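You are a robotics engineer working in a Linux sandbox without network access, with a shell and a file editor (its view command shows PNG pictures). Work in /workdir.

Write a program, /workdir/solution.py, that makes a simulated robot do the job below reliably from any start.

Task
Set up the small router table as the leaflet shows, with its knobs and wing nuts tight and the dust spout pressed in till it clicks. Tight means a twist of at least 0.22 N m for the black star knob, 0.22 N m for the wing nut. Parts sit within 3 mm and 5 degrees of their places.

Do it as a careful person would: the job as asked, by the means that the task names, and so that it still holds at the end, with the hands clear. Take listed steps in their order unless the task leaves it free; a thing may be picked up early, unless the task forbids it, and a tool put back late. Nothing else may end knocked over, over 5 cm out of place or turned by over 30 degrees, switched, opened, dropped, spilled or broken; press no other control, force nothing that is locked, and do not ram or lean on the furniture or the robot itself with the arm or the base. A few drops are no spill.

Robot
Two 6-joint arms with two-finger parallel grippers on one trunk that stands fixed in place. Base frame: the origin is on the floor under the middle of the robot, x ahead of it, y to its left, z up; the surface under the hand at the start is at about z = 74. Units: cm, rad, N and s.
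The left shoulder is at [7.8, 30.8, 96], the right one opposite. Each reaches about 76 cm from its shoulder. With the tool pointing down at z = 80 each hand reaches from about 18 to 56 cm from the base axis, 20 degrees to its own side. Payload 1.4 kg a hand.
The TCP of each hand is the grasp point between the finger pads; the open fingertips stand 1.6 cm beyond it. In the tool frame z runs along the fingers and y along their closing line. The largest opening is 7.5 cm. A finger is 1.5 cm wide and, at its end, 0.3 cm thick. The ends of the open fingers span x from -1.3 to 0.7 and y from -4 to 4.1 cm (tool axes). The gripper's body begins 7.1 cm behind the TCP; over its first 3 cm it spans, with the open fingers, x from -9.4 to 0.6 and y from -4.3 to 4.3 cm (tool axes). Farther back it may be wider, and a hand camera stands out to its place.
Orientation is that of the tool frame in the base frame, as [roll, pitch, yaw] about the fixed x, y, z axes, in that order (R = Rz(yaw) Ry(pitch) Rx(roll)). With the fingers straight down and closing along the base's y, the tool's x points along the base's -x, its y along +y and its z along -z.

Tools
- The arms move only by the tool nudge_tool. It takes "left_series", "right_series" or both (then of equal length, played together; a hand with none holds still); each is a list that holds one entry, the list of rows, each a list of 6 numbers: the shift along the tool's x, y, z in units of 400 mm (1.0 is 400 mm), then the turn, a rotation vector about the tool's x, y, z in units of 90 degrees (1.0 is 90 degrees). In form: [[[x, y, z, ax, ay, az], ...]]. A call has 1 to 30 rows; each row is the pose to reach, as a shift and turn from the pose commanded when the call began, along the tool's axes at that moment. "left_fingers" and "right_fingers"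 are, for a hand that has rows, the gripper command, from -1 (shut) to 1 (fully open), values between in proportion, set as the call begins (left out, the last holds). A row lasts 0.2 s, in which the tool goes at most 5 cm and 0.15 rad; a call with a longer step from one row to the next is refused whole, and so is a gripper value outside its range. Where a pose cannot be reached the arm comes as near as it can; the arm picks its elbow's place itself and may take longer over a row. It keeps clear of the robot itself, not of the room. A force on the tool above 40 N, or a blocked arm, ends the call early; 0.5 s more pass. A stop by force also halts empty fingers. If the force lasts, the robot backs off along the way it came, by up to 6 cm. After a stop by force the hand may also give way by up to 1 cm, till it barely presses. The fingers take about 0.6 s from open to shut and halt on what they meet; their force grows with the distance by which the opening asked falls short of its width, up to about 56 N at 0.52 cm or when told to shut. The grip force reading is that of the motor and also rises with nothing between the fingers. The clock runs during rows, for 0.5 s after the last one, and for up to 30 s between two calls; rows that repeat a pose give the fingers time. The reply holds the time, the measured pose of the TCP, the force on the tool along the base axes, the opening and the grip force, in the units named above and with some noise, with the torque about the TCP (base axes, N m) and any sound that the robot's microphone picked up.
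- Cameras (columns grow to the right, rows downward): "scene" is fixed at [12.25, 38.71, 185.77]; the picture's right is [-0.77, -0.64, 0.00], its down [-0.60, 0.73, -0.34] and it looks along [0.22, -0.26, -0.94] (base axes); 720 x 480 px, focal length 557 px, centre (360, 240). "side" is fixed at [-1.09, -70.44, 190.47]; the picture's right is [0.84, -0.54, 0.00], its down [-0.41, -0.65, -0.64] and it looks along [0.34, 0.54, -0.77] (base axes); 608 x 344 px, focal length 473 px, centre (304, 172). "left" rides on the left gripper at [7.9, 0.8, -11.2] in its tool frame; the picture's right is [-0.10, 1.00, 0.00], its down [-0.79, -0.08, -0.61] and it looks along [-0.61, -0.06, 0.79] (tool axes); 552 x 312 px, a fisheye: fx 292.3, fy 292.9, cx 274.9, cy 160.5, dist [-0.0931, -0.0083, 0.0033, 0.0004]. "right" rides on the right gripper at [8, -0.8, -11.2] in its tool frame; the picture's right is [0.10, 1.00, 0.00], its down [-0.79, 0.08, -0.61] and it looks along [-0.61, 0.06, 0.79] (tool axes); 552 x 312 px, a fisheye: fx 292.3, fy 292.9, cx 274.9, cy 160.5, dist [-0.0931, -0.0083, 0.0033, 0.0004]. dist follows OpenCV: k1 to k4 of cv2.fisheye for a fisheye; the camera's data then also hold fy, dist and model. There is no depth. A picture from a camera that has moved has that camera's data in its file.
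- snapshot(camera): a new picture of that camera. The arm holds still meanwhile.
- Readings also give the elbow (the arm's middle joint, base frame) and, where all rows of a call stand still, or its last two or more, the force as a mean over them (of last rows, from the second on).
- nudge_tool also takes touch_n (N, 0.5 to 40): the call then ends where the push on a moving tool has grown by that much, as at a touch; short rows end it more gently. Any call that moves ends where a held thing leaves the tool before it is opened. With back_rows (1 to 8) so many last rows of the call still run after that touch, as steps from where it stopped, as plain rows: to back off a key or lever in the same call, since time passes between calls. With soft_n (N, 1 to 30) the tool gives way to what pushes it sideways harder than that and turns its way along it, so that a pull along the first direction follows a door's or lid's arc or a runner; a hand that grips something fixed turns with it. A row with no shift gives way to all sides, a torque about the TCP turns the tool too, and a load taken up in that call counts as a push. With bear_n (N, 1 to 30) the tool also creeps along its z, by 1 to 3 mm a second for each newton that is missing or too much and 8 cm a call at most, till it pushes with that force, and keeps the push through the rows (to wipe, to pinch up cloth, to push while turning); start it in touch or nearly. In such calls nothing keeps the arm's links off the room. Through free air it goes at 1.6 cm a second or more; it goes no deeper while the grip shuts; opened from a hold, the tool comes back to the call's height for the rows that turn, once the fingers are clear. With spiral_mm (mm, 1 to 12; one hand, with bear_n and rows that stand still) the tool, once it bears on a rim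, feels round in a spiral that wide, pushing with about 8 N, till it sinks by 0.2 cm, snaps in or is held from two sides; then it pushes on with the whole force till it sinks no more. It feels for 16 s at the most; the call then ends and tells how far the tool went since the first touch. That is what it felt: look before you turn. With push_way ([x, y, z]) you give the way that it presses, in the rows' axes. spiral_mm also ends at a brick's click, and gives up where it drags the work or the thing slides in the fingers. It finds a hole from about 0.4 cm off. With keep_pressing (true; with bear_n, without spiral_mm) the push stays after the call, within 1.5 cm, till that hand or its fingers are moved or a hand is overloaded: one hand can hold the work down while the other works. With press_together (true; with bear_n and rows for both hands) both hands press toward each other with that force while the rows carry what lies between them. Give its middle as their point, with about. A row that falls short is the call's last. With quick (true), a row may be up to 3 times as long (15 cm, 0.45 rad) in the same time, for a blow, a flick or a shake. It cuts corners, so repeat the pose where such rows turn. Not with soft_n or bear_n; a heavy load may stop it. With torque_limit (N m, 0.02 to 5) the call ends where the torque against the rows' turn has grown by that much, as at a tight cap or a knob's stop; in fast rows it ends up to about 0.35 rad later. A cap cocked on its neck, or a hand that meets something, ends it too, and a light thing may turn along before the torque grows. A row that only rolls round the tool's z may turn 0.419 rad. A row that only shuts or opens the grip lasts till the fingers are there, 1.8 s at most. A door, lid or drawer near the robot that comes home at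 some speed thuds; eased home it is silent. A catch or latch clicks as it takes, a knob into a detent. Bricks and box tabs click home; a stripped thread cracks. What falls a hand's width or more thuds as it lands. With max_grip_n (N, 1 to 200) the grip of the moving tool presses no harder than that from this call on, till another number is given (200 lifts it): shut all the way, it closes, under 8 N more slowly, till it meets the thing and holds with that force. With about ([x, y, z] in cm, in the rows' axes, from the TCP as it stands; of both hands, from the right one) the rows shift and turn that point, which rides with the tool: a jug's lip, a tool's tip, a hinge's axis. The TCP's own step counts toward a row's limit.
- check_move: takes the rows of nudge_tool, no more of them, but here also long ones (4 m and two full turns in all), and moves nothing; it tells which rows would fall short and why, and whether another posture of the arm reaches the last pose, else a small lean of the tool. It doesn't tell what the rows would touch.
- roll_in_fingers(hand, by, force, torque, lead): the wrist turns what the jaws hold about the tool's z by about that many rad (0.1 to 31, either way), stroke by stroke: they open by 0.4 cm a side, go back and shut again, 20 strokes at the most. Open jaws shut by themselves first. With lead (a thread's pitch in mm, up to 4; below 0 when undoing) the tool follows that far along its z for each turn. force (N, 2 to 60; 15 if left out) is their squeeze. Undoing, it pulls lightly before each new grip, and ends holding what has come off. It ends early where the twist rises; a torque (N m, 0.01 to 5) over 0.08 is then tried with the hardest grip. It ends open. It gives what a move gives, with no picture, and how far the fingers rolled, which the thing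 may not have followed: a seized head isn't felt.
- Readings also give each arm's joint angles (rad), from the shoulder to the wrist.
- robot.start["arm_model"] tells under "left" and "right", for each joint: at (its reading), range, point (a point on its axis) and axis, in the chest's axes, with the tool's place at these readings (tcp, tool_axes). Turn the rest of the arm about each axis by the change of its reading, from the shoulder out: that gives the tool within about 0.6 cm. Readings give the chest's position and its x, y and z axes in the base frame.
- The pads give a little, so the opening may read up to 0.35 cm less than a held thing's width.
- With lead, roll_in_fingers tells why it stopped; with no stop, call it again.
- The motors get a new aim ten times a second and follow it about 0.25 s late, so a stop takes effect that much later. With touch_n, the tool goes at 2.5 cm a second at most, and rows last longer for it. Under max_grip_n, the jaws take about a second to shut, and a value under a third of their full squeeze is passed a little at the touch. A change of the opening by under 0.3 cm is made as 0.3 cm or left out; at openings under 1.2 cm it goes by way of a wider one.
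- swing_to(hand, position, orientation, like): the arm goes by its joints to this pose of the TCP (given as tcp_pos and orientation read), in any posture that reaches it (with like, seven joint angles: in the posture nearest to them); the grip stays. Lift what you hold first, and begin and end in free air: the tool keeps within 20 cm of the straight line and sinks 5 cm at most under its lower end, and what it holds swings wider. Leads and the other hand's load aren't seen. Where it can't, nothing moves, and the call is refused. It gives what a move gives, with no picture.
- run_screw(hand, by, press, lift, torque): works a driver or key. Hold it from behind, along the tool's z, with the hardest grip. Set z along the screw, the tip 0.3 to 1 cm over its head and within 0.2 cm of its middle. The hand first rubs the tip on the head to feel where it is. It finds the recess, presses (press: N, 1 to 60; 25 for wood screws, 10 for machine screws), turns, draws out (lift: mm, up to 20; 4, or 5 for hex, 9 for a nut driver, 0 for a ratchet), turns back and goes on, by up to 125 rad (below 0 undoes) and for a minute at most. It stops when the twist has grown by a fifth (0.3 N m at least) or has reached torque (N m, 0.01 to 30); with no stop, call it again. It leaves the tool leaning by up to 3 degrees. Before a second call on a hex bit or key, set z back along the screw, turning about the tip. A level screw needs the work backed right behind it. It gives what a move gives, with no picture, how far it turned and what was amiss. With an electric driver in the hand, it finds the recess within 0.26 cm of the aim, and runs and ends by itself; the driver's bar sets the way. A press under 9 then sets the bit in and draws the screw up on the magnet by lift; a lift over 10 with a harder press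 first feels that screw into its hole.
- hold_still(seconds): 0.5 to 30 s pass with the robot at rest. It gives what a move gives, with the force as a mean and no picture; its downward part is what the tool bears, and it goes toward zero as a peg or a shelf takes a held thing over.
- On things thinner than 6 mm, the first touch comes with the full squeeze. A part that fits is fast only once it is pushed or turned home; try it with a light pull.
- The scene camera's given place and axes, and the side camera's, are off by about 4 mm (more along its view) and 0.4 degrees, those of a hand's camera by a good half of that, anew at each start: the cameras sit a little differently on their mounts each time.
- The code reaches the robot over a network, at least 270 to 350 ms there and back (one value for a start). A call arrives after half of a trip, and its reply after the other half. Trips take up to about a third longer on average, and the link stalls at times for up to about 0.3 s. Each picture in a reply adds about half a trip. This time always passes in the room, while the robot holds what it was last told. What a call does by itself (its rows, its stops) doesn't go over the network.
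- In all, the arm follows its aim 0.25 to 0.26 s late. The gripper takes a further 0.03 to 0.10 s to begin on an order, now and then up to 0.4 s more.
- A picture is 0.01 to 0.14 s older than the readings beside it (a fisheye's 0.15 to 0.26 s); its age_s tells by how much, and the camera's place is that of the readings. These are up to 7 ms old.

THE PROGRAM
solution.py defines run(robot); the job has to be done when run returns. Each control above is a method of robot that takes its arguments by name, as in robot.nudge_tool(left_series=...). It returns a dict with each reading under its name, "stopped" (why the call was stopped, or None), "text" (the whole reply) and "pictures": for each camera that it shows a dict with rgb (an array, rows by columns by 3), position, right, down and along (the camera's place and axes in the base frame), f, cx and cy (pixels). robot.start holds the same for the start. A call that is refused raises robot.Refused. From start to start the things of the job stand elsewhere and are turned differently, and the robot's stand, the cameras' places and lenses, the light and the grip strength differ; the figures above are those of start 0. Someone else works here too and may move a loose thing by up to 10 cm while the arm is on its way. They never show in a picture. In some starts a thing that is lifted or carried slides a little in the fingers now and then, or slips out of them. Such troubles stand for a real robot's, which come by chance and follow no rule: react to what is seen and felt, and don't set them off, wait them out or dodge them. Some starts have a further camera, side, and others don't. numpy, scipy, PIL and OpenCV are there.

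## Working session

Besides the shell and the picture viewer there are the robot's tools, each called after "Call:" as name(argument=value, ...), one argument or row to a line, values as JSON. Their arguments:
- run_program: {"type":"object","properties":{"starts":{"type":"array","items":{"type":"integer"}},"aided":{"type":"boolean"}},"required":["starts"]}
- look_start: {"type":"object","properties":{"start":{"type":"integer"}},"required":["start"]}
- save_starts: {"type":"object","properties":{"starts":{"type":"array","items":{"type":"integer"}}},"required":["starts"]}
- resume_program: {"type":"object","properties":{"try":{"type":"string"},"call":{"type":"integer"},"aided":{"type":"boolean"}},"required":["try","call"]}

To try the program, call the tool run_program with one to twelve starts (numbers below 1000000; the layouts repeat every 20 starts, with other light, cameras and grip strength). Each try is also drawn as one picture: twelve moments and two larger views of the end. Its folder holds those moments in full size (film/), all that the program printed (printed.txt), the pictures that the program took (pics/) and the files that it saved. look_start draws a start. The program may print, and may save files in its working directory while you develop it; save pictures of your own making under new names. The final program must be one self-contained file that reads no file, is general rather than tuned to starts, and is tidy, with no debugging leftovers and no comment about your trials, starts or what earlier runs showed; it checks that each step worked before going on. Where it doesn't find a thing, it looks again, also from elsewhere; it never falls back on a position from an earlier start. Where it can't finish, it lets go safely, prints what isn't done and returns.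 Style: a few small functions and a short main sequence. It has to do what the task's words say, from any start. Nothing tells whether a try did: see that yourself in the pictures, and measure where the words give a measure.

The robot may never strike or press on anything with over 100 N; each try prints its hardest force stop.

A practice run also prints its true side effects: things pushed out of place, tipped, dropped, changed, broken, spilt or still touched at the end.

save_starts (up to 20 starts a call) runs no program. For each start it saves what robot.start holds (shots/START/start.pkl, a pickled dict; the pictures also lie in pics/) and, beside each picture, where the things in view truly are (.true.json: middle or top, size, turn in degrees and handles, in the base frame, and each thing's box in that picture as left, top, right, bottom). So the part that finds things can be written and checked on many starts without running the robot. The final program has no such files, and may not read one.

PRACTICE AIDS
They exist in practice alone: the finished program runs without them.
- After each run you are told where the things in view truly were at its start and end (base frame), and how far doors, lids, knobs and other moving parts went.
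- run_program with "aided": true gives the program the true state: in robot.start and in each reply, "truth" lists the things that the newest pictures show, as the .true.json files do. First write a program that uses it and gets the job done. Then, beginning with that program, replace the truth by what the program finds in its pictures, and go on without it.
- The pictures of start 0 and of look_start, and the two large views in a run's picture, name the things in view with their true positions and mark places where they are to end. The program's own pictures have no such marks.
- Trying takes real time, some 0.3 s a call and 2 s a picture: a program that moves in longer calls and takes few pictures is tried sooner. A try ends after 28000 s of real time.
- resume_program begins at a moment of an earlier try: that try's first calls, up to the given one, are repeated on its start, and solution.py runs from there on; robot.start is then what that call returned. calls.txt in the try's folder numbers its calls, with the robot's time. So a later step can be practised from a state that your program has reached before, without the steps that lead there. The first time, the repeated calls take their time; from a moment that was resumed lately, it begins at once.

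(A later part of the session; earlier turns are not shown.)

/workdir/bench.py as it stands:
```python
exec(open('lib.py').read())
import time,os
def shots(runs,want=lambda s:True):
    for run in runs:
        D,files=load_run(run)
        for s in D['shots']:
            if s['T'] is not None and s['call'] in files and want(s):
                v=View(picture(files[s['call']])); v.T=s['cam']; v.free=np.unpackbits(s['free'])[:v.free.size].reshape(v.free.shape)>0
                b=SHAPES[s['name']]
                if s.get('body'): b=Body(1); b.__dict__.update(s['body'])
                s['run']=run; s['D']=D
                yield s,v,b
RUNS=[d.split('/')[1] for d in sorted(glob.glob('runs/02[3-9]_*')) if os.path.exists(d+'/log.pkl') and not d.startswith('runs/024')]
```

```bash
cd /workdir; cat src/j_hand.py
```

```text
# ---------------------------------------------------------------- moving things about

def approach(shop, arm, part, G, width):
    """Puts the open fingers round a part for grasp G, looking at it on the way."""
    travel(shop, arm, hands_at(part, part.T, G) @ shift(z=-4), width + LEAD)
    for back in (4, 2.2):
        arm.arrive(hands_at(part, part.T, G) @ shift(z=-back), 1)
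        sight_part(shop, arm, part)
    arm.press(shift(z=-.1) @ hands_at(part, part.T, G), speed=1)
    arm.arrive(hands_at(part, part.T, G), .65)


def back_off(arm, opening):
    arm.grip(opening)
    arm.line(arm.hand() @ shift(z=-4), 1.5)


def seize(shop, arm, part, G, width):
    approach(shop, arm, part, G, width)
    arm.grip(0)
    log('grip', part.name, arm.width, rd(arm))  #dev
    if arm.width < .6 or abs(arm.width - width) > (1.1 if part.name == 'nut' else .55):
        back_off(arm, width + LEAD)
        raise Trouble(f'the fingers missed the {part.name}')
    aimed = between(np.eye(4), inv(arm.hand()) @ part.T @ G)
    part.origin, sunk = part.T, (width - arm.width) * abs(G[2, 1])  # a finger may sink between a nut's wings
    part.gripped = part.T = shift(aimed[0], 0, aimed[2]) @ turn(Y, aimed[4]) @ inv(G) @ shift(z=sunk / 2)
    shop.things.remove(part)
    arm.held = part


def pick(shop, arm, part, G, width):
    seize(shop, arm, part, G, width)
    arm.line(shift(z=2) @ arm.hand() @ shift(z=-1), 1.5)
    sight_held(arm, arm.look())


def release(shop, arm):
    part, opening = arm.held, arm.width + 1.3
    part.T, arm.held = arm.hand() @ part.T, None
    shop.things.append(part)
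    back_off(arm, opening)


def put(shop, arm, T):
    """Sets the held part down on the bench."""
    part = arm.held
    travel(shop, arm, shift(z=2) @ T @ inv(part.T) @ shift(z=-1))
    with suppress(Trouble):
        sight_held(arm, arm.look())
    arm.line(shift(z=.6) @ T @ inv(part.T), 1.5)
    arm.press(shift(z=-.15) @ T @ inv(part.T))
    release(shop, arm)
    part.T = level(part.T, T)


def rolled(part, steps):
    """So much of these steps as goes across a lying round part: it rolls, and only half as far."""
    across = np.cross(part.T[:3, 2], Z) * (len(part.kind.spins) > 6)
    return (steps @ across)[..., None] * across


def stroke(part, step, hold):
    """The fingertips' way in drawing a part by this step: over the start, start, end, over the end. With hold, they press
    on its top, so much of the way from the middle of its bulk to its leading edge; without, they set down behind it."""
    bulk, rolls = max(part.body.corners, key=lambda corners: ConvexHull(corners).volume), rolled(part, step)
    middle, way, outline = at(part.T, bulk.mean(0)) - rolls / 4, unit(step - rolls), at(part.T, part.body.edges[:, :3])
    if hold is None:
        end = np.r_[(middle + way * ((outline - middle) @ way).min() + step)[:2], max(outline[:, 2].min(), outline[:, 2].max() - 1.5)]
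        start = end - step - 1.5 * way
    else:
        columns = middle + np.arange(0, 16, .5)[:, None, None] * way + np.arange(5, -1, -.05)[:, None] * Z
        hits = part.gaps(columns) < 0
        column = int(hold * hits.any(1).argmin())
        start = columns[column, hits[column].argmax()]
        end = start + step
    over = (outline[:, 2].max() + .6 - start[2]) * Z
    return shift(*np.array([start + over, start, end, end + over]).T)


def in_the_way(shop, mover, gaps, margin):
    """For the ways that a thing may be drawn, given a function for its gaps to another thing along each (way, moment):
    what the things in each way cost, and these things."""
    blocking = {thing: near.min(1) < np.minimum(margin, near[:, 0] - .1) for thing in shop.others(mover) for near in [gaps(thing)]}
    costs = sum(blocked * (5 if thing in shop.loose() and thing.name != 'fence' else 999) for thing, blocked in blocking.items())
    return costs, lambda way: [thing for thing in blocking if blocking[thing][way]]


def drag_tool(arm, tips, opening, things):
    """The cost and the pose of the hand, from its fingertips, with which they go this way most easily."""
    rolls, leans, sides = combinations(np.arange(-6, 7) * .3, np.arange(-1, 22) * .06, np.arange(-3, 4) * .25)
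    tools = turn(Z, arm.bearing(tips[1, :3, 3]) + sides) @ turn(Y, -leans) @ DOWN @ turn(Z, rolls)
    tools = tools @ shift(*np.tanh(5 * tools[:, 2, :2].T) * [[.55], [.3 + opening / 2]], -1.5)  # the tips' lower corner bears
    q = arm.solve(np.array([tips[0] @ tools @ shift(z=-4), tips[1:3].mean(0) @ tools, *tips[1:, None] @ tools]))
    chosen = np.isfinite(strain(q).sum(0))
    edgewise = 10 * tools[:, 2, 0] ** 2 * (not opening)  # shut fingers that press with their edge slip off
    q, cost = q[:, chosen], (leans ** 2 + sides ** 2 + .1 * rolls ** 2 + edgewise)[chosen] + arm.dislike(q[2, chosen])
    gap, bench = clearances(arm, q, gripper_balls(opening), things, 1)
    cost += (strain(q) + np.where((gap < 0) | (bench < -.15), np.inf, (1 - gap) ** 2)).sum(0)
    return (cost.min(), tools[chosen][cost.argmin()]) if len(cost) else (np.inf, None)


def best_drag(shop, arm, part):
    """A step along the bench that makes the part easier to take: its cost, the step, how to hold the part, the hand's
    pose from its fingertips, and the parts in the way."""
    steps = at(turn(Z, np.arange(32) * pi / 16), np.outer([2.6, *range(4, 23, 2)], X)).reshape(-1, 3)
    steps = steps[norm(rolled(part, steps), axis=1) < 2.7]
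    ways, gains = at(part.T, part.body.edges[::7, :3]) + steps[:, None, None] * np.linspace(0, 1, 9)[:, None, None], steps - rolled(part, steps) / 2
    costs, blocking = in_the_way(shop, part, lambda thing: thing.gaps(ways).min(2), .5)
    costs = costs + grasp_costs(arm, part, shift(*gains.T) @ part.T, shop.others(part), grasps(part))[0].min((1, 2)).clip(0, 5)
    costs += .3 * (arm.distance(part.middle() + gains) - 46).clip(0) + .05 * norm(steps, axis=1)
    costs += 999 * (inside(shop.bench, ways[:, -1]).min(1) < min(.5, inside(shop.bench, ways[0, 0]).min()))
    slippery = 8 * (part.name in ('knob', 'nut', 'guard'))
    holds = {None: 999 * (norm(rolled(part, np.eye(3))) > .5), .2: 1.5 + slippery, .7: 3 + slippery}
    for cost, k, hold in sorted(((cost + poor, k, hold) for k, cost in enumerate(costs) for hold, poor in holds.items()), key=lambda way: way[0])[:400]:
        step = steps[k] * min(1, (5 if holds[None] else 8) / norm(steps[k]))
        effort, tool = drag_tool(arm, stroke(part, step, hold), 0 if hold else 1, shop.others(part, *blocking(k)))
        if cost + effort < 999:
            log('drag', part.name, arm.name, step, 'hold', hold, 'cost', cost.round(1), effort.round(1), [t.name for t in blocking(k)], 'lean', np.degrees(np.arccos(-tool[2, 2])).round())  #dev
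            return cost + effort, step, hold, tool, blocking(k)
    return np.inf,


def drag(shop, part):
    """Draws a part along the bench with the fingertips, after clearing its way. Gives it as it is seen then."""
    cost, *plan = min(((*best_drag(shop, arm, part), arm) for arm in shop.arms if arm.distance(part.middle()) < 80), key=lambda plan: plan[0], default=[np.inf])
    if cost == np.inf:
        raise Trouble(f'the {part.name} is out of reach')
    step, hold, tool, blocking, arm = plan
    if blocking:
        stow(shop, blocking[0], [Thing(part.name, shift(*step * k + [x, y, 0]) @ part.T) for k in (0, 1, 2) for x, y in ring(3, n=4)])
        return examine(shop, part)
    travel(shop, arm, stroke(part, step, hold)[0] @ tool @ shift(z=-4), .01 if hold else 1)
    arm.arrive(stroke(part, step, hold)[0] @ tool @ shift(z=-4), 1)
    sight_part(shop, arm, part)
    (above, start, end, after), before, weight = stroke(part, step, hold) @ tool, part.middle(), (5 if hold else 1.5) * Z
    arm.line(above, 1)
    arm.press(start, -weight)
    posture = arm.q
    log('pressed', between(start, arm.hand()) * [10, 10, 10, 1e3, 1e3, 1e3], rd(arm))  #dev
    arm.press(end, .7 * weight[2] * unit(step) - weight, .8)
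    log('drawn', (arm.hand() @ inv(tool) - end @ inv(tool))[:3, 3] * 10, rd(arm))  #dev
    arm.line(shift(z=2) @ arm.hand() @ shift(z=-3) if hold else after, 1)
    part.T = shift(*step - rolled(part, step) / 2) @ part.T
    part = examine(shop, part)
    log('dragged', step, part and part.middle() - before)  #dev
    if part and (part.middle() - before) @ step < .25 * step @ step:
        arm.spurned.append(posture)
    return part


def carry(shop, part, place, keep_off=()):
    """Takes the part toward its place on the table, and leaves it in the left hand once it is held fit to go there.
    Gives the place as the part is turned. Without a place, the part goes to a free spot."""
    name = part.name
    for _ in range(15):
        goal = None if place is None else shop.table.T @ place
        leg = first_leg(shop, part, goal, keep_off)
        if leg is None:
            part = free(shop, part, goal)
        else:
            arm, G, width, target, last = leg
            pick(shop, arm, part, G, width)
            if last:
                return inv(shop.table.T) @ target
            put(shop, arm, target)
            part = examine(shop, part)
        if part is None:
            raise Trouble(f'the {name} is lost from sight')
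        if leg and goal is None:
            return None
    raise Trouble(f'the {name} did not get where it should')


def free(shop, part, goal):
    """For a part with no way to its goal: moves a neighbour or the table if that is in the way, or else drags the part.
    Gives the part as it is seen then."""
    near = sorted(set(shop.loose()) - {part}, key=lambda thing: part.gaps(thing.middle(), 20))[:3 * (goal is not None)]
    for count, neighbour in enumerate(near, 1):
        leg = first_leg(shop, part, goal, ignored=near[:count])
        if leg:
            stow(shop, neighbour, [Thing(part.name, shift(x, y) @ T) for T in (part.T, leg[3]) for x, y in ring(4, n=6)])
            return examine(shop, part)
    if not part.on_top() and first_leg(shop, part, goal, ignored=[shop.table]) and bring_table(shop, part):
        return examine(shop, part)
    return drag(shop, part)


def stow(shop, part, keep_off):
    part = examine(shop, part)
    if part:
        carry(shop, part, None, keep_off)


def hauled(T, studs, steps):
    """The poses that the table goes through as these studs are drawn by these steps; it trails behind."""
    poses = [T @ shift(*0 * studs.T)]
    for _ in range(6):
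        arms = (poses[-1][:, :3, :3] @ studs[..., None])[..., 0] * [1, 1, 0]
        angles, pivots = np.cross(arms, steps / 6)[:, 2] / (16 ** 2 + (arms ** 2).sum(1)), poses[-1][:, :3, 3] + arms
        poses.append(shift(*(pivots + steps / 6).T) @ turn(Z, angles) @ shift(*-pivots.T) @ poses[-1])
    return np.stack(poses, 1)


def best_haul(shop, cramped):
    """How to draw the table so that the next places come within the left arm's reach, and a cramped part gets room:
    the stud, its step, the table's poses and the parts in the way. None if there is no need, or no way."""
    arm, table, names = shop.arms[0], shop.table, [name for name, _ in shop.steps]
    reach = np.array([dict(fence=56, guard=56, block=56).get(name, 49) for name in names])
    fence_first = 'fence' in names and all(first_leg(shop, fence, table.T @ FENCE) for fence in shop.named('fence'))
    places, soon = [place[:3, 3] for _, place in shop.steps], 1 if fence_first else 4
    if 'riser' not in names or (arm.distance(at(table.T, places)) < reach)[:soon].all() and not cramped:
        return None
    studs = STUDS[[True, True, names.count('washer') > 1, 'washer' in names]]
    k, ways, lengths = combinations(np.arange(len(studs)), np.arange(36) * pi / 18, np.arange(0, 19, 2))
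    studs, steps = studs[k], lengths[:, None] * turn(Z, ways)[:, :3, 0]
    poses = hauled(table.T, studs, steps)
    rim, beyond = at(poses, table.body.edges[:216:4, :3] - 7.6 * Z), (arm.distance(at(poses[:, -1], places)) - reach + 2).clip(0)
    cost = lengths / 4 + 3 * beyond[:, :soon].sum(1) + .5 * beyond.sum(1) + (arm.distance(at(table.T, studs)) - 52).clip(0)
    cost += (1 - inside(shop.bench, rim[:, -1]).min(1)).clip(0) ** 3 / 4 + 20 * poses[:, -1, 0, 0] ** 2
    if cramped:
        cost += 4 * (8 - norm(rim[:, -1] - cramped.middle(), axis=2).min(1)).clip(0)
    clearing, blocking = in_the_way(shop, table, lambda thing: thing.gaps(rim).min(2), 2)
    best = (cost + clearing).argmin()
    log('haul', studs[best], steps[best], 'cost', cost[best].round(1), 'far', beyond[best].round(), 'yaw', np.degrees(between(table.T, poses[best, -1])[5]).round(), 'edge', inside(shop.bench, rim[best, -1]).min().round(1), [t.name for t in blocking(best)])  #dev
    if lengths[best]:
        return studs[best], steps[best], poses[best], blocking(best)


def haul(shop, stud, step):
    """Draws the table by a stud."""
    arm, handle = shop.arms[0], Thing('stud', shift(*at(shop.table.T, stud)))
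    choice = grasps(handle)
    bare = shop.table.without(lambda corners: norm(corners.mean(0)[:2] - stud[:2]) < .1)
    costs = grasp_costs(arm, handle, handle.T[None], shop.others(shop.table) + [bare], choice)[1, 0]
    ends = shift(*step) @ handle.T @ handle.kind.spins[:, None] @ choice[0]
    costs += strain(arm.solve(ends))
    if np.isinf(costs.min()):
        raise Trouble('the table cannot be taken hold of')
    spin, g = np.unravel_index(costs.argmin(), costs.shape)
    G = handle.kind.spins[spin] @ choice[0][g]
    travel(shop, arm, hands_at(handle, handle.T, G) @ shift(z=-4), 2.8)
    if sight_table(shop, arm, arm.look(), .3) is None:
        raise Trouble('the table is not where it was')
    start = hands_at(handle, shift(*at(shop.table.T, stud)), G)
    arm.line(start, 1)
    arm.grip(0)
    log('stud', arm.width)  #dev
    arm.press(shift(*step) @ start, 7 * unit(step), 1)
    log('hauled', between(shift(*step) @ start, arm.hand()) * [10, 10, 10, 1e3, 1e3, 1e3], rd(arm))  #dev
    arm.relax()
    shop.table.T = hauled(shop.table.T, stud[None], between(start, arm.hand())[None, :3] * [1, 1, 0])[0, -1]
    back_off(arm, 2.8)


def bring_table(shop, cramped=None):
    """Draws the table nearer, or away from a cramped part, if need be; its way is cleared first. Tells whether it moved."""
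    before = shop.table.T
    for _ in range(6):
        plan = best_haul(shop, cramped)
        if plan is None:
            break
        stud, step, poses, blocking = plan
        if blocking:
            stow(shop, blocking[0], [Thing('table', T @ shift(x, y)) for T in poses[2::2] for x, y in ring(2, n=4)])
            continue
        haul(shop, stud, step)
        if not look_at_table(shop, shop.arms[0], 1):
            raise Trouble('the table is not where it should be')
    return norm(between(before, shop.table.T)[:2]) > 1
```

```bash
cd /workdir; cat src/k_job.py; cat e7.py | head -60; cat ed.py
```

```text
# ---------------------------------------------------------------- fitting the parts

PECKS = np.vstack([np.zeros((3, 2)), ring(.07, n=4), ring(.13, n=8), ring(.2, n=10)]) * [1.3, .9]  # along the hand's x and y


def hover(shop, arm, place, height):
    """Brings the held part so high above its place. Gives the pose of that place, as the hand's camera has it."""
    for _ in range(2):
        view = arm.look()
        table = sight_table(shop, arm, view)
        sight_held(arm, view)
        if table is None:
            raise Trouble('the table is not where it was')
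        arm.line(shift(z=height) @ table @ place @ inv(arm.held.T), 1)
    return table @ place


def height_over(arm, seat):
    return (arm.hand() @ arm.held.T)[2, 3] - seat[2, 3]


def touched(arm, rise):
    """Corrects the held part's distance from the camera, as a touch shows it to be so much higher."""
    part, hand = arm.held, arm.hand()
    ray = part.body.middle(hand @ part.T) - arm.camera()[:3, 3]
    part.T, part.gripped = (inv(hand) @ slid(hand @ T, ray, .8 * np.clip(rise, -.3, .3)) for T in (part.T, part.gripped))


def start_on(shop, arm, place):
    """Sets the held part on its studs, its thread or its holes, feeling about if need be. Gives the seat that it found."""
    part, top = arm.held, arm.held.kind.travel
    travel(shop, arm, shift(z=top + 1.3) @ shop.table.T @ place @ inv(part.T))
    for n, aside in enumerate(PECKS):
        if n % 5 == 0:
            arm.line(shift(z=top + .6) @ shop.table.T @ place @ inv(part.T), 1)
            middle = hover(shop, arm, place, top + .5)
        seat = shift(*arm.hand()[:2, :2] @ aside) @ middle
        arm.line(shift(z=top + .2) @ seat @ inv(part.T), 1)
        arm.press(shift(z=top - .6) @ seat @ inv(part.T), speed=.3)
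        log('peck', part.name, n, between(seat, arm.hand() @ part.T) * [10, 10, 10, 1e3, 1e3, 1e3], rd(arm), tru(shop, part.name, place, True), (arm.friction * 1e3).round().ravel())  #dev
        if part.name not in THREADS and height_over(arm, seat) < top - .35:
            return seat
        touched(arm, top - height_over(arm, seat))
        if part.name in THREADS and thread_takes(arm, seat):
            return seat
    raise Trouble(f'the {part.name} does not go in')


def twist(arm, seat, start, end):
    """Turns the hand clockwise about a thread's axis; start and end are (angle, height)."""
    angles, heights = np.linspace(start, end, int(abs(end[0] - start[0]) / .12) + 2)[1:].T
    arm.follow(arm.solve(seat @ shift(z=heights) @ turn(Z, -angles) @ inv(arm.held.T)))


def thread_takes(arm, seat):
    """Gives the held part a short turn and a light pull. Tells whether it holds."""
    height = arm.held.kind.travel - .4
    twist(arm, seat, (0, height), (min(.8, 1.9 - arm.q[5]), height))
    arm.relax()
    arm.held.fast = arm.holds()
    return arm.held.fast


def reach_round(arm, seat, start, end):
    """Opens the fingers, turns them about a thread's axis and grips again."""
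    arm.relax()
    arm.grip(5.1)
    twist(arm, seat, start, end)
    arm.grip(0)


def take_hub(arm, seat, height):
    """Changes the grip on a nut from its wings' tips, which slip under a twist, to its hub."""
    quarter, drop = np.copysign(pi / 2, arm.q[5] + .1), at(inv(arm.held.T), TIPS)[:, 2].min() - .3
    reach_round(arm, seat, (0, height), (-quarter, height - drop))
    arm.held.T = arm.held.T @ shift(z=drop) @ turn(Z, -quarter)


def screw_down(arm, seat):
    """Turns the held part clockwise, half a turn at a time, till it is tight."""
    part, lead = arm.held, THREADS[arm.held.name] / (2 * pi)
    seat = seat @ turn(Z, between(seat, arm.hand() @ part.T)[5])
    angle, height, tight = 0, part.kind.travel - lead * part.turned, False
    arm.press(seat @ shift(z=height) @ inv(part.T))
    if part.name == 'nut':
        take_hub(arm, seat, height)
    while not tight:
        if arm.q[5] > 1.4:
            reach_round(arm, seat, (angle, height), (angle - pi, height))
            angle -= pi
        if height < -.25 or arm.width < .6:
            part.fast, part.turned = (True, part.turned) if height > -.25 else (False, 0)
            raise Trouble(f'the {part.name} does not get tight')
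        step = min(1.6 - arm.q[5], max(height / lead - 6, .3))
        part.turned += step
        twist(arm, seat, (angle, height), (angle + step, height - lead * step))
        angle, height = angle + step, height - lead * step
        tight = arm.reply[arm.name + '_moment'][2] > .38
        log('screw', round(angle, 2), round(height * 10, 2), between(seat @ shift(z=height) @ turn(Z, -angle), arm.hand() @ part.T) * [10, 10, 10, 1e3, 1e3, 1e3], rd(arm))  #dev
    arm.relax()


def regrip(arm):
    """Lets the held part straighten in its seat."""
    arm.relax()
    arm.grip(arm.width + 1)
    arm.grip(0)


def press_home(arm, seat):
    """Presses the held part down, harder and harder, till it sits."""
    for n, force in enumerate((0, 4, 8, 2, 6, 12)):
        if n == 3:
            regrip(arm)
        arm.press(shift(z=-.05) @ seat @ inv(arm.held.T), -force * Z)
        log('press', force, between(seat, arm.hand() @ arm.held.T) * [10, 10, 10, 1e3, 1e3, 1e3], rd(arm))  #dev
        if height_over(arm, seat) < .15:
            break
    arm.relax()


def snap_in(arm, seat):
    """Presses the held spout down till it clicks."""
    arm.press(seat @ inv(arm.held.T), -3 * Z)
    for _ in range(4):
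        regrip(arm)
        hand = arm.hand()
        for force in (10, 18, 22, 26, 30):
            if not arm.held.clicked:
                arm.press(hand, -force * Z)
                log('press', force, between(hand, arm.hand()) * [10, 10, 10, 1e3, 1e3, 1e3], rd(arm), arm.reply.get('heard'))  #dev
        arm.press(hand)
        if arm.held.clicked:
            return
    raise Trouble('the spout does not click')


def sits(shop, arm, part, place):
    """Tells whether the hand's camera shows the part in its place."""
    view, part.T = arm.look(), shop.table.T @ place
    table = sight_table(shop, arm, view)
    if table is None:
        return False
    seen, share, _ = locate(view, part.body, table @ place, within(.2, .2, .15, .02, .02, .1), ASTRAY, shop.cover(part))
    log('check', part.name, round(share, 2), between(table @ place, seen) * [10, 10, 10, 57, 57, 57], tru(shop, part.name, place))  #dev
    shot('check', view, part, seen)  #dev
    return share > part.kind.share and norm(between(table @ place, seen)[:3]) < .35


def check(shop, arm, part, place):
    """Sees whether the part sits in its place, if need be from elsewhere."""
    for _ in range(3):
        if sits(shop, arm, part, place):
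            return
        arm.spurned.append(arm.q)
        travel(shop, arm, viewpoint(shop, arm, at(part.T, part.body.edges[::7, :3]), 18), 7.5)
    raise Trouble(f'the {part.name} does not sit in its place')


def left_on(shop, arm, name, place):
    """Looks for a part that was left at this place, on its way home. Gives it, or None."""
    part = next((part for part in shop.named(name) if part.fast), Thing(name, shop.table.T @ place))
    travel(shop, arm, viewpoint(shop, arm, at(shop.table.T @ place, part.body.edges[::7, :3]), 16), 7.5)
    view = arm.look()
    table = sight_table(shop, arm, view)
    if table is None:
        raise Trouble('the table is not where it was')
    poses = [table @ place @ shift(z=height) @ spin for height in np.arange(0, part.kind.travel + .2, .4)
             for spin in part.kind.lying(np.eye(4), .15 if name in THREADS else 7)]
    seen, share, _ = max((refine(view, part.body, T, within(.1, .1, .3, .02, .02, .1), [(shop.table.body, table)]) for T in poses), key=lambda fit: fit[1])
    log('left on', name, round(share, 2), between(table @ place, seen) * [10, 10, 10, 57, 57, 57], tru(shop, name, place))  #dev
    shot('left', view, part, seen)  #dev
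    if share > .55 or part.fast:
        part.T = shop.table.T @ inv(table) @ seen
        shop.things = [thing for thing in shop.others(part) if thing.name != name or thing.gaps(part.middle()) > 1] + [part]
        return part


def take_over(shop, arm, part, place):
    """Grips a part that was left on its way home. Gives its seat."""
    choice = grasps(part)
    costs = grasp_costs(arm, part, part.T[None], shop.others(part), choice, .1)[0, 0]
    spin, g = np.unravel_index(costs.argmin(), costs.shape)
    seize(shop, arm, part, part.kind.spins[spin] @ choice[0][g], choice[1][g])
    seat = level(arm.hand() @ part.T, shop.table.T @ place)
    return shift(*(shop.table.T @ place)[:3, 3] - seat[:3, 3]) @ seat


def fit(shop):
    """Does the next step, and makes the part one with the table."""
    (name, place), arm = shop.steps[0], shop.arms[0]
    part = left_on(shop, arm, name, place) if shop.begun else None
    if not part:
        shop.begun = False
        bring_table(shop)
        place, shop.begun = carry(shop, seek(shop, name), place), True
        freeze(shop, ('held', place))  #dev
    seat = take_over(shop, arm, part, place) if part else start_on(shop, arm, place)
    part = arm.held
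    dict(knob=screw_down, nut=screw_down, spout=snap_in).get(name, press_home)(arm, seat)
    release(shop, arm)
    if name in THREADS:
        place = place @ turn(Z, between(shop.table.T @ place, part.T)[5])
    elif not part.clicked:
        check(shop, arm, part, place)
    log('DONE', name, tru(shop, name, place, True))  #dev
    shop.things.remove(part)
    shop.table.body, shop.begun = shop.table.body.joined(part.body, place, name == 'fence'), False


def set_aside(shop, arm):
    """Puts the held part down where there is room; one that does not come off the table stays there."""
    part = arm.held
    part.fast = part.fast or arm.holds()
    if part.fast:
        return release(shop, arm)
    arm.line(shift(z=3) @ arm.hand(), 1)
    poses = np.array([part.origin, *stages(shop, part, shop.things)])
    costs = grasp_costs(arm, part, poses, shop.things, (inv(part.T)[None], np.array([arm.width]), np.zeros(1)))[1, ..., 0]
    stage, spin = np.unravel_index(costs.argmin(), costs.shape)
    T = poses[stage] @ part.kind.spins[spin]
    arm.spurned.append(arm.solve(T @ inv(part.T)))
    put(shop, arm, T)


def lower(shop, arm):
    """Sets the held part down on whatever is under it."""
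    points = at(arm.hand() @ arm.held.T, arm.held.body.edges[::5, :3]) - np.arange(0, 40, .2)[:, None, None] * Z
    meets = (np.minimum(gaps_to(shop.things, points), points[..., 2] - BENCH) < 0).any(1)
    arm.press(shift(z=-.2 * meets.argmax()) @ arm.hand(), speed=1)
    release(shop, arm)


def let_go(shop, arm):
    """Empties the hand and draws it back."""
    arm.settle()
    for way in [set_aside] * 4 + [lower] * 2:
        with suppress(Trouble):
            if arm.held and not arm.held.fast:
                arm.grip(0)
                arm.held = arm.held if arm.width > .6 else None
            if arm.held:
                way(shop, arm)
    with suppress(Trouble):
        if not arm.held and (gaps_to(shop.things, arm.hand()[:3, 3]) < 3 or arm.hand()[2, 3] < BENCH + 6):
            back_off(arm, arm.width + 1.5)


def persist(shop, step):
    """Does a step; after any trouble it lets go, looks over the bench and tries again."""
    for arm in shop.arms:
        arm.spurned = []
    for attempt in range(9):
        try:
            if attempt:
                survey(shop)
            return step(shop)
        except Exception as error:
            log('TROUBLE', error if isinstance(error, Trouble) else traceback.format_exc())  #dev
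            reason = str(error)
        for arm in shop.arms:
            arm.spurned.append(arm.q)
            let_go(shop, arm)
    raise Trouble(reason)


def get_ready(shop):
    for arm in shop.arms:
        arm.settle()
    survey(shop)
    for arm in shop.arms:
        calibrate(shop, arm)
    take_stock(shop, dict(STEPS))
    leftmost = max(at(thing.T, thing.body.edges[:, :3])[:, 1].max() for thing in shop.loose() + [shop.table])
    shop.things.append(Thing('stores', shift(0, leftmost + 5, BENCH)))


def run(robot):
    shop = Shop(robot)
    try:
        persist(shop, get_ready)
        while shop.steps:
            freeze(shop, len(STEPS) - len(shop.steps))  #dev
            persist(shop, fit)
            shop.steps.pop(0)
    except Trouble as trouble:
        log('GAVE UP', trouble)  #dev
        print(f'Stopped, as {trouble}. Not done:', ', '.join(name for name, _ in shop.steps))
    for arm in shop.arms:
        with suppress(Trouble):
            park(shop, arm)
ORDER={1:'riser featherboard nut',5:'riser featherboard nut nut',16:'riser featherboard nut nut',14:'fence spout',8:'fence washer washer',11:'fence spout',6:'fence spout',2:'fence washer washer',19:'fence washer washer',3:'fence washer knob',13:'riser featherboard nut nut',12:'riser featherboard nut nut'}
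INJECT={1:[('screw',20)],16:[('screw',4)],19:[('press',1)],3:[('press',2),('screw',10)]}
DEV.limit=1400; DEV.real=1700; DEV.troubles=7
_log=log; COUNT=Counter(); PLAN=[]
def log(*a):
    _log(*a); COUNT[a[0]]+=1
    if (a[0],COUNT[a[0]]) in PLAN: raise Trouble('injected')
CENTRES={0:(46.2,12.2),1:(40.1,22.8),2:(35.3,16.8),3:(48.6,16.2),4:(51.5,16.6),5:(46.9,14.6),6:(50.3,14.7),7:(49.9,24.1),8:(46.4,17.2),9:(45.7,23.7),10:(49.6,27.5),11:(44.8,32.2),12:(42.3,28.5),13:(55,26.7),14:(48.9,28.2),15:(44.7,17.5),16:(45.5,22.3),17:(54.5,14.5),18:(39,23.4),19:(49.7,26)}
def work(robot):
    c=DEV.truth['table'][0]['centre'][:2]; st=min(CENTRES,key=lambda k:norm(np.subtract(CENTRES[k],c)))
    old=list(STEPS); new=[]; PLAN[:]=INJECT.get(st,[])
    for n in ORDER[st].split():
        k=[s[0] for s in old].index(n); new.append(old.pop(k))
    STEPS[:]=new+old; shop=Shop(robot)
    try:
        persist(shop,get_ready)
        for _ in new:
            freeze(shop, len(STEPS) - len(shop.steps)); persist(shop, fit); shop.steps.pop(0)
    except Trouble as trouble: log('GAVE UP',trouble)
    for arm in shop.arms: park(shop,arm)
    robot.snapshot(camera='scene')
def sub(f,*pairs):
    p=f'/workdir/src/{f}.py'; s=open(p).read()
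    for a,b in zip(pairs[::2],pairs[1::2]):
        assert s.count(a)==1,(f,s.count(a),a)
        s=s.replace(a,b)
    open(p,'w').write(s)
def cut(f,a,b,new):
    p=f'/workdir/src/{f}.py'; s=open(p).read(); i=s.index(a); j=s.index(b,i+1) if b else len(s)
    open(p,'w').write(s[:i]+new+s[j:])
```

```bash
cd /workdir; cat t63.py; cat t28.py; cat lib.py; python3 t63.py block 034_start50:864,869,884,900 034_start46:1055,1075,1096
```

```text
exec(open('lib.py').read())
ims=[]
for a in sys.argv[2:]:
    run,calls=a.split(':'); D,files=load_run(run)
    for call in map(int,calls.split(',')):
        S=[s for s in D['shots'] if s['call']==call]; v=View(picture(files[call])); v.T=S[0]['cam']
        tr=S[0]['truth'].get(sys.argv[1])
        c=tr[0]['centre'] if tr else at(S[-1]['T'],[0,0,2]) if S[-1]['T'] is not None else [41.3,4.6,75.5]
        im=overlay(v,[],3,(c,60),gamma=.7); cv2.putText(im,f'{run[-2:]} {call}',(5,20),0,.7,(0,255,255),2); ims.append(im)
grid(ims,5,'view/sv.png')
"""debug candidates: t28.py run call name"""
exec(open('bench.py').read())
run,call,name=sys.argv[1],int(sys.argv[2]),sys.argv[3]
D,files=load_run(run); s=[s for s in D['shots'] if s['call']==call and s['tag']=='note'][0]
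S=pickle.loads(D['states'][max([k for k in D['states'] if k<=call] or [min(D['states'])])]); bench=S['rest']['bench']
v=View(picture(files[call])); v.T=s['cam']; v.free=np.unpackbits(s['free'])[:v.free.size].reshape(v.free.shape)>0
for t in S['things']:
    if t['name'] in('table','leaflet'):
        b=SHAPES[t['name']]
        if 'body' in t: b=Body(1); b.__dict__.update(t['body'])
        v.blank(b,t['T'])
kind=KINDS[name]; ti=tints(v)[0]
like=v.free/(1+(((ti-kind.colour[:3])/kind.colour[3:])**2).sum(-1)**3)
ims=[overlay(v,[],1.2),cv2.resize(np.dstack([like*255]*3).astype('u1'),None,fx=1.2,fy=1.2)]
for t in s['truth'].get(name,[]):
    T=true_pose(name,t); print('truth',t['centre'],t['yaw'],t['tilt'])
    c=np.array(t['centre']); area=cv2.intersectConvexConvex(bench,ring(8+SHAPES[name].size()/4,*c[:2]).astype('f4'))[1][:,0]
    m=np.zeros(v.free.shape,'u1')
    for p in SHAPES[name].patches: cv2.fillConvexPoly(m,cv2.convexHull(v.pixel(at(T,p)).astype('i4')),1)
    if (m&v.free).any(): print('colour',np.percentile(ti[(m>0)&v.free],[15,50,85],axis=0).T,kind.colour)
    for n in sys.argv[3:]:
        C=candidates(v,n,area,BENCH,())
        for k in C: print(n,k.middle(),round(k.score,2),np.array(k.dev),'tilt',np.degrees(np.arccos(k.T[2,2].clip(-1,1))).round(),'yaw',np.degrees(np.arctan2(k.T[1,0],k.T[0,0])).round())
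        ims.append(overlay(v,[(k.body,k.T) for k in C],1.2))
grid(ims,2,'view/sv.png')
import pickle,json,glob,sys
for _f in sorted(glob.glob('/workdir/src/*.py')): exec(compile(open(_f).read(),_f,'exec'))
from plot import panel,grid
np.set_printoptions(precision=2,suppress=True,linewidth=170)
def things(tr):
    T={}
    for t in (tr['things'] if isinstance(tr,dict) else tr): T.setdefault(t['name'].split()[-1],[]).append(t)
    return T
def overlay(v,items,s=2,crop=None,gamma=1):
    im=cv2.resize((255*(v.rgb[:,:,::-1]/255)**gamma).astype('u1'),None,fx=s,fy=s,interpolation=cv2.INTER_CUBIC)
    m=cv2.resize(v.free.astype("u1"),None,fx=s,fy=s,interpolation=cv2.INTER_NEAREST)
    if crop is None: cv2.drawContours(im,cv2.findContours(m,cv2.RETR_LIST,cv2.CHAIN_APPROX_NONE)[0],-1,(0,200,255),1)
    for i,(b,T) in enumerate(items):
        E=v.edges(b,T,[x for k,x in enumerate(items) if k!=i])
        for u in v.pixel(at(T,E[:,:3])): cv2.circle(im,(int((u[0]+.5)*s*8),int((u[1]+.5)*s*8)),5,[(255,0,255),(255,255,0),(255,0,0),(0,0,255)][i%4],-1,cv2.LINE_AA,3)
    if crop is not None:
        c,r=crop; u=v.pixel(np.array(c,float)); im=cv2.getRectSubPix(im,(int(2*r*s),int(2*r*s)),(float(u[0]*s),float(u[1]*s)))
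    return im
HEIGHT=dict(fence=4.8,riser=1.2,featherboard=1.2,washer=.8,knob=2.6,block=3.6,spout=5.2,guard=3.6,nut=2.2)
def true_pose(kind,t):
    if kind=='table': return shift(*t['centre'][:2],TOP)@turn(Z,np.radians(t['yaw']))
    return shift(*t['centre'])@turn(Z,np.radians(t['yaw']))@turn(X if kind in('guard','nut') else Y,np.radians(t['tilt']))@shift(z=-HEIGHT[kind]/2)
def log(*a): print(*a)
def record(a): pass
def all_truth(st):
    T={}
    for f in glob.glob(f'/workdir/shots/{st}/pics/*.true.json'):
        for t in json.load(open(f))['things']: T[(t['name'],tuple(t['centre']))]=t
    return things(list(T.values()))
def load_run(run):
    """calibrated views of a dev run: {call: view}"""
    D=pickle.load(open(f'runs/{run}/log.pkl','rb'))
    snaps=[int(l.split()[0]) for l in open(f'runs/{run}/calls.txt') if 'snapshot' in l]
    files=sorted((f for f in glob.glob(f'runs/{run}/pics/*.png') if not f.split('/')[-1].startswith('000')),key=lambda f:int(f.split('/')[-1].split('_')[0]))
    return D,dict(zip(snaps[-len(files):],files))
def picture(f):
    return dict(json.load(open(f[:-4]+'.json')),rgb=cv2.imread(f)[:,:,::-1])
def hand_view(D,files,call):
    f=files[call]; h=f.split('_')[-1][:-4]; v=View(picture(f))
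    S=pickle.loads(D['states'][max([k for k in D['states'] if k<=call] or [min(D['states'])])])
    a=Arm.__new__(Arm); a.__dict__.update(S['arms'][h=='right'])
    r=[r for r in D['rec'] if r['h']==h and r['call']<call][-1]; a.q,a.aim,a.width=r['q'],r['aim'],r['w']
    v.T,v.free[-70:,150:-130]=a.camera(),False; v.blank(gripper(a.width),a.hand(),3)
    for s in D['shots']:
        if s['call']==call and s.get('cam') is not None: v.T=s['cam']
    v.arm=a
    return v
class _R: Refused=Exception
def shop_at(D,call):
    """the shop as frozen last before this call, with the arms as recorded at the call"""
    exec(open('dev_head.py').read().split('def thaw')[1].split('def run')[0].join(['def thaw','']),globals())
    shop,_=thaw(_R(),D['states'][max([k for k in D['states'] if k<=call] or [min(D['states'])])])
    for a in shop.arms:
        r=[r for r in D['rec'] if r['h']==a.name and r['call']<=call]
        if r: a.q,a.aim,a.width=r[-1]['q'],r[-1]['aim'],r[-1]['w']
    for s in D['shots']:
        if s['call']<=call and s['name']=='table' and s['T'] is not None: shop.table.T=level(s['T'],shop.table.T)
    return shop
```

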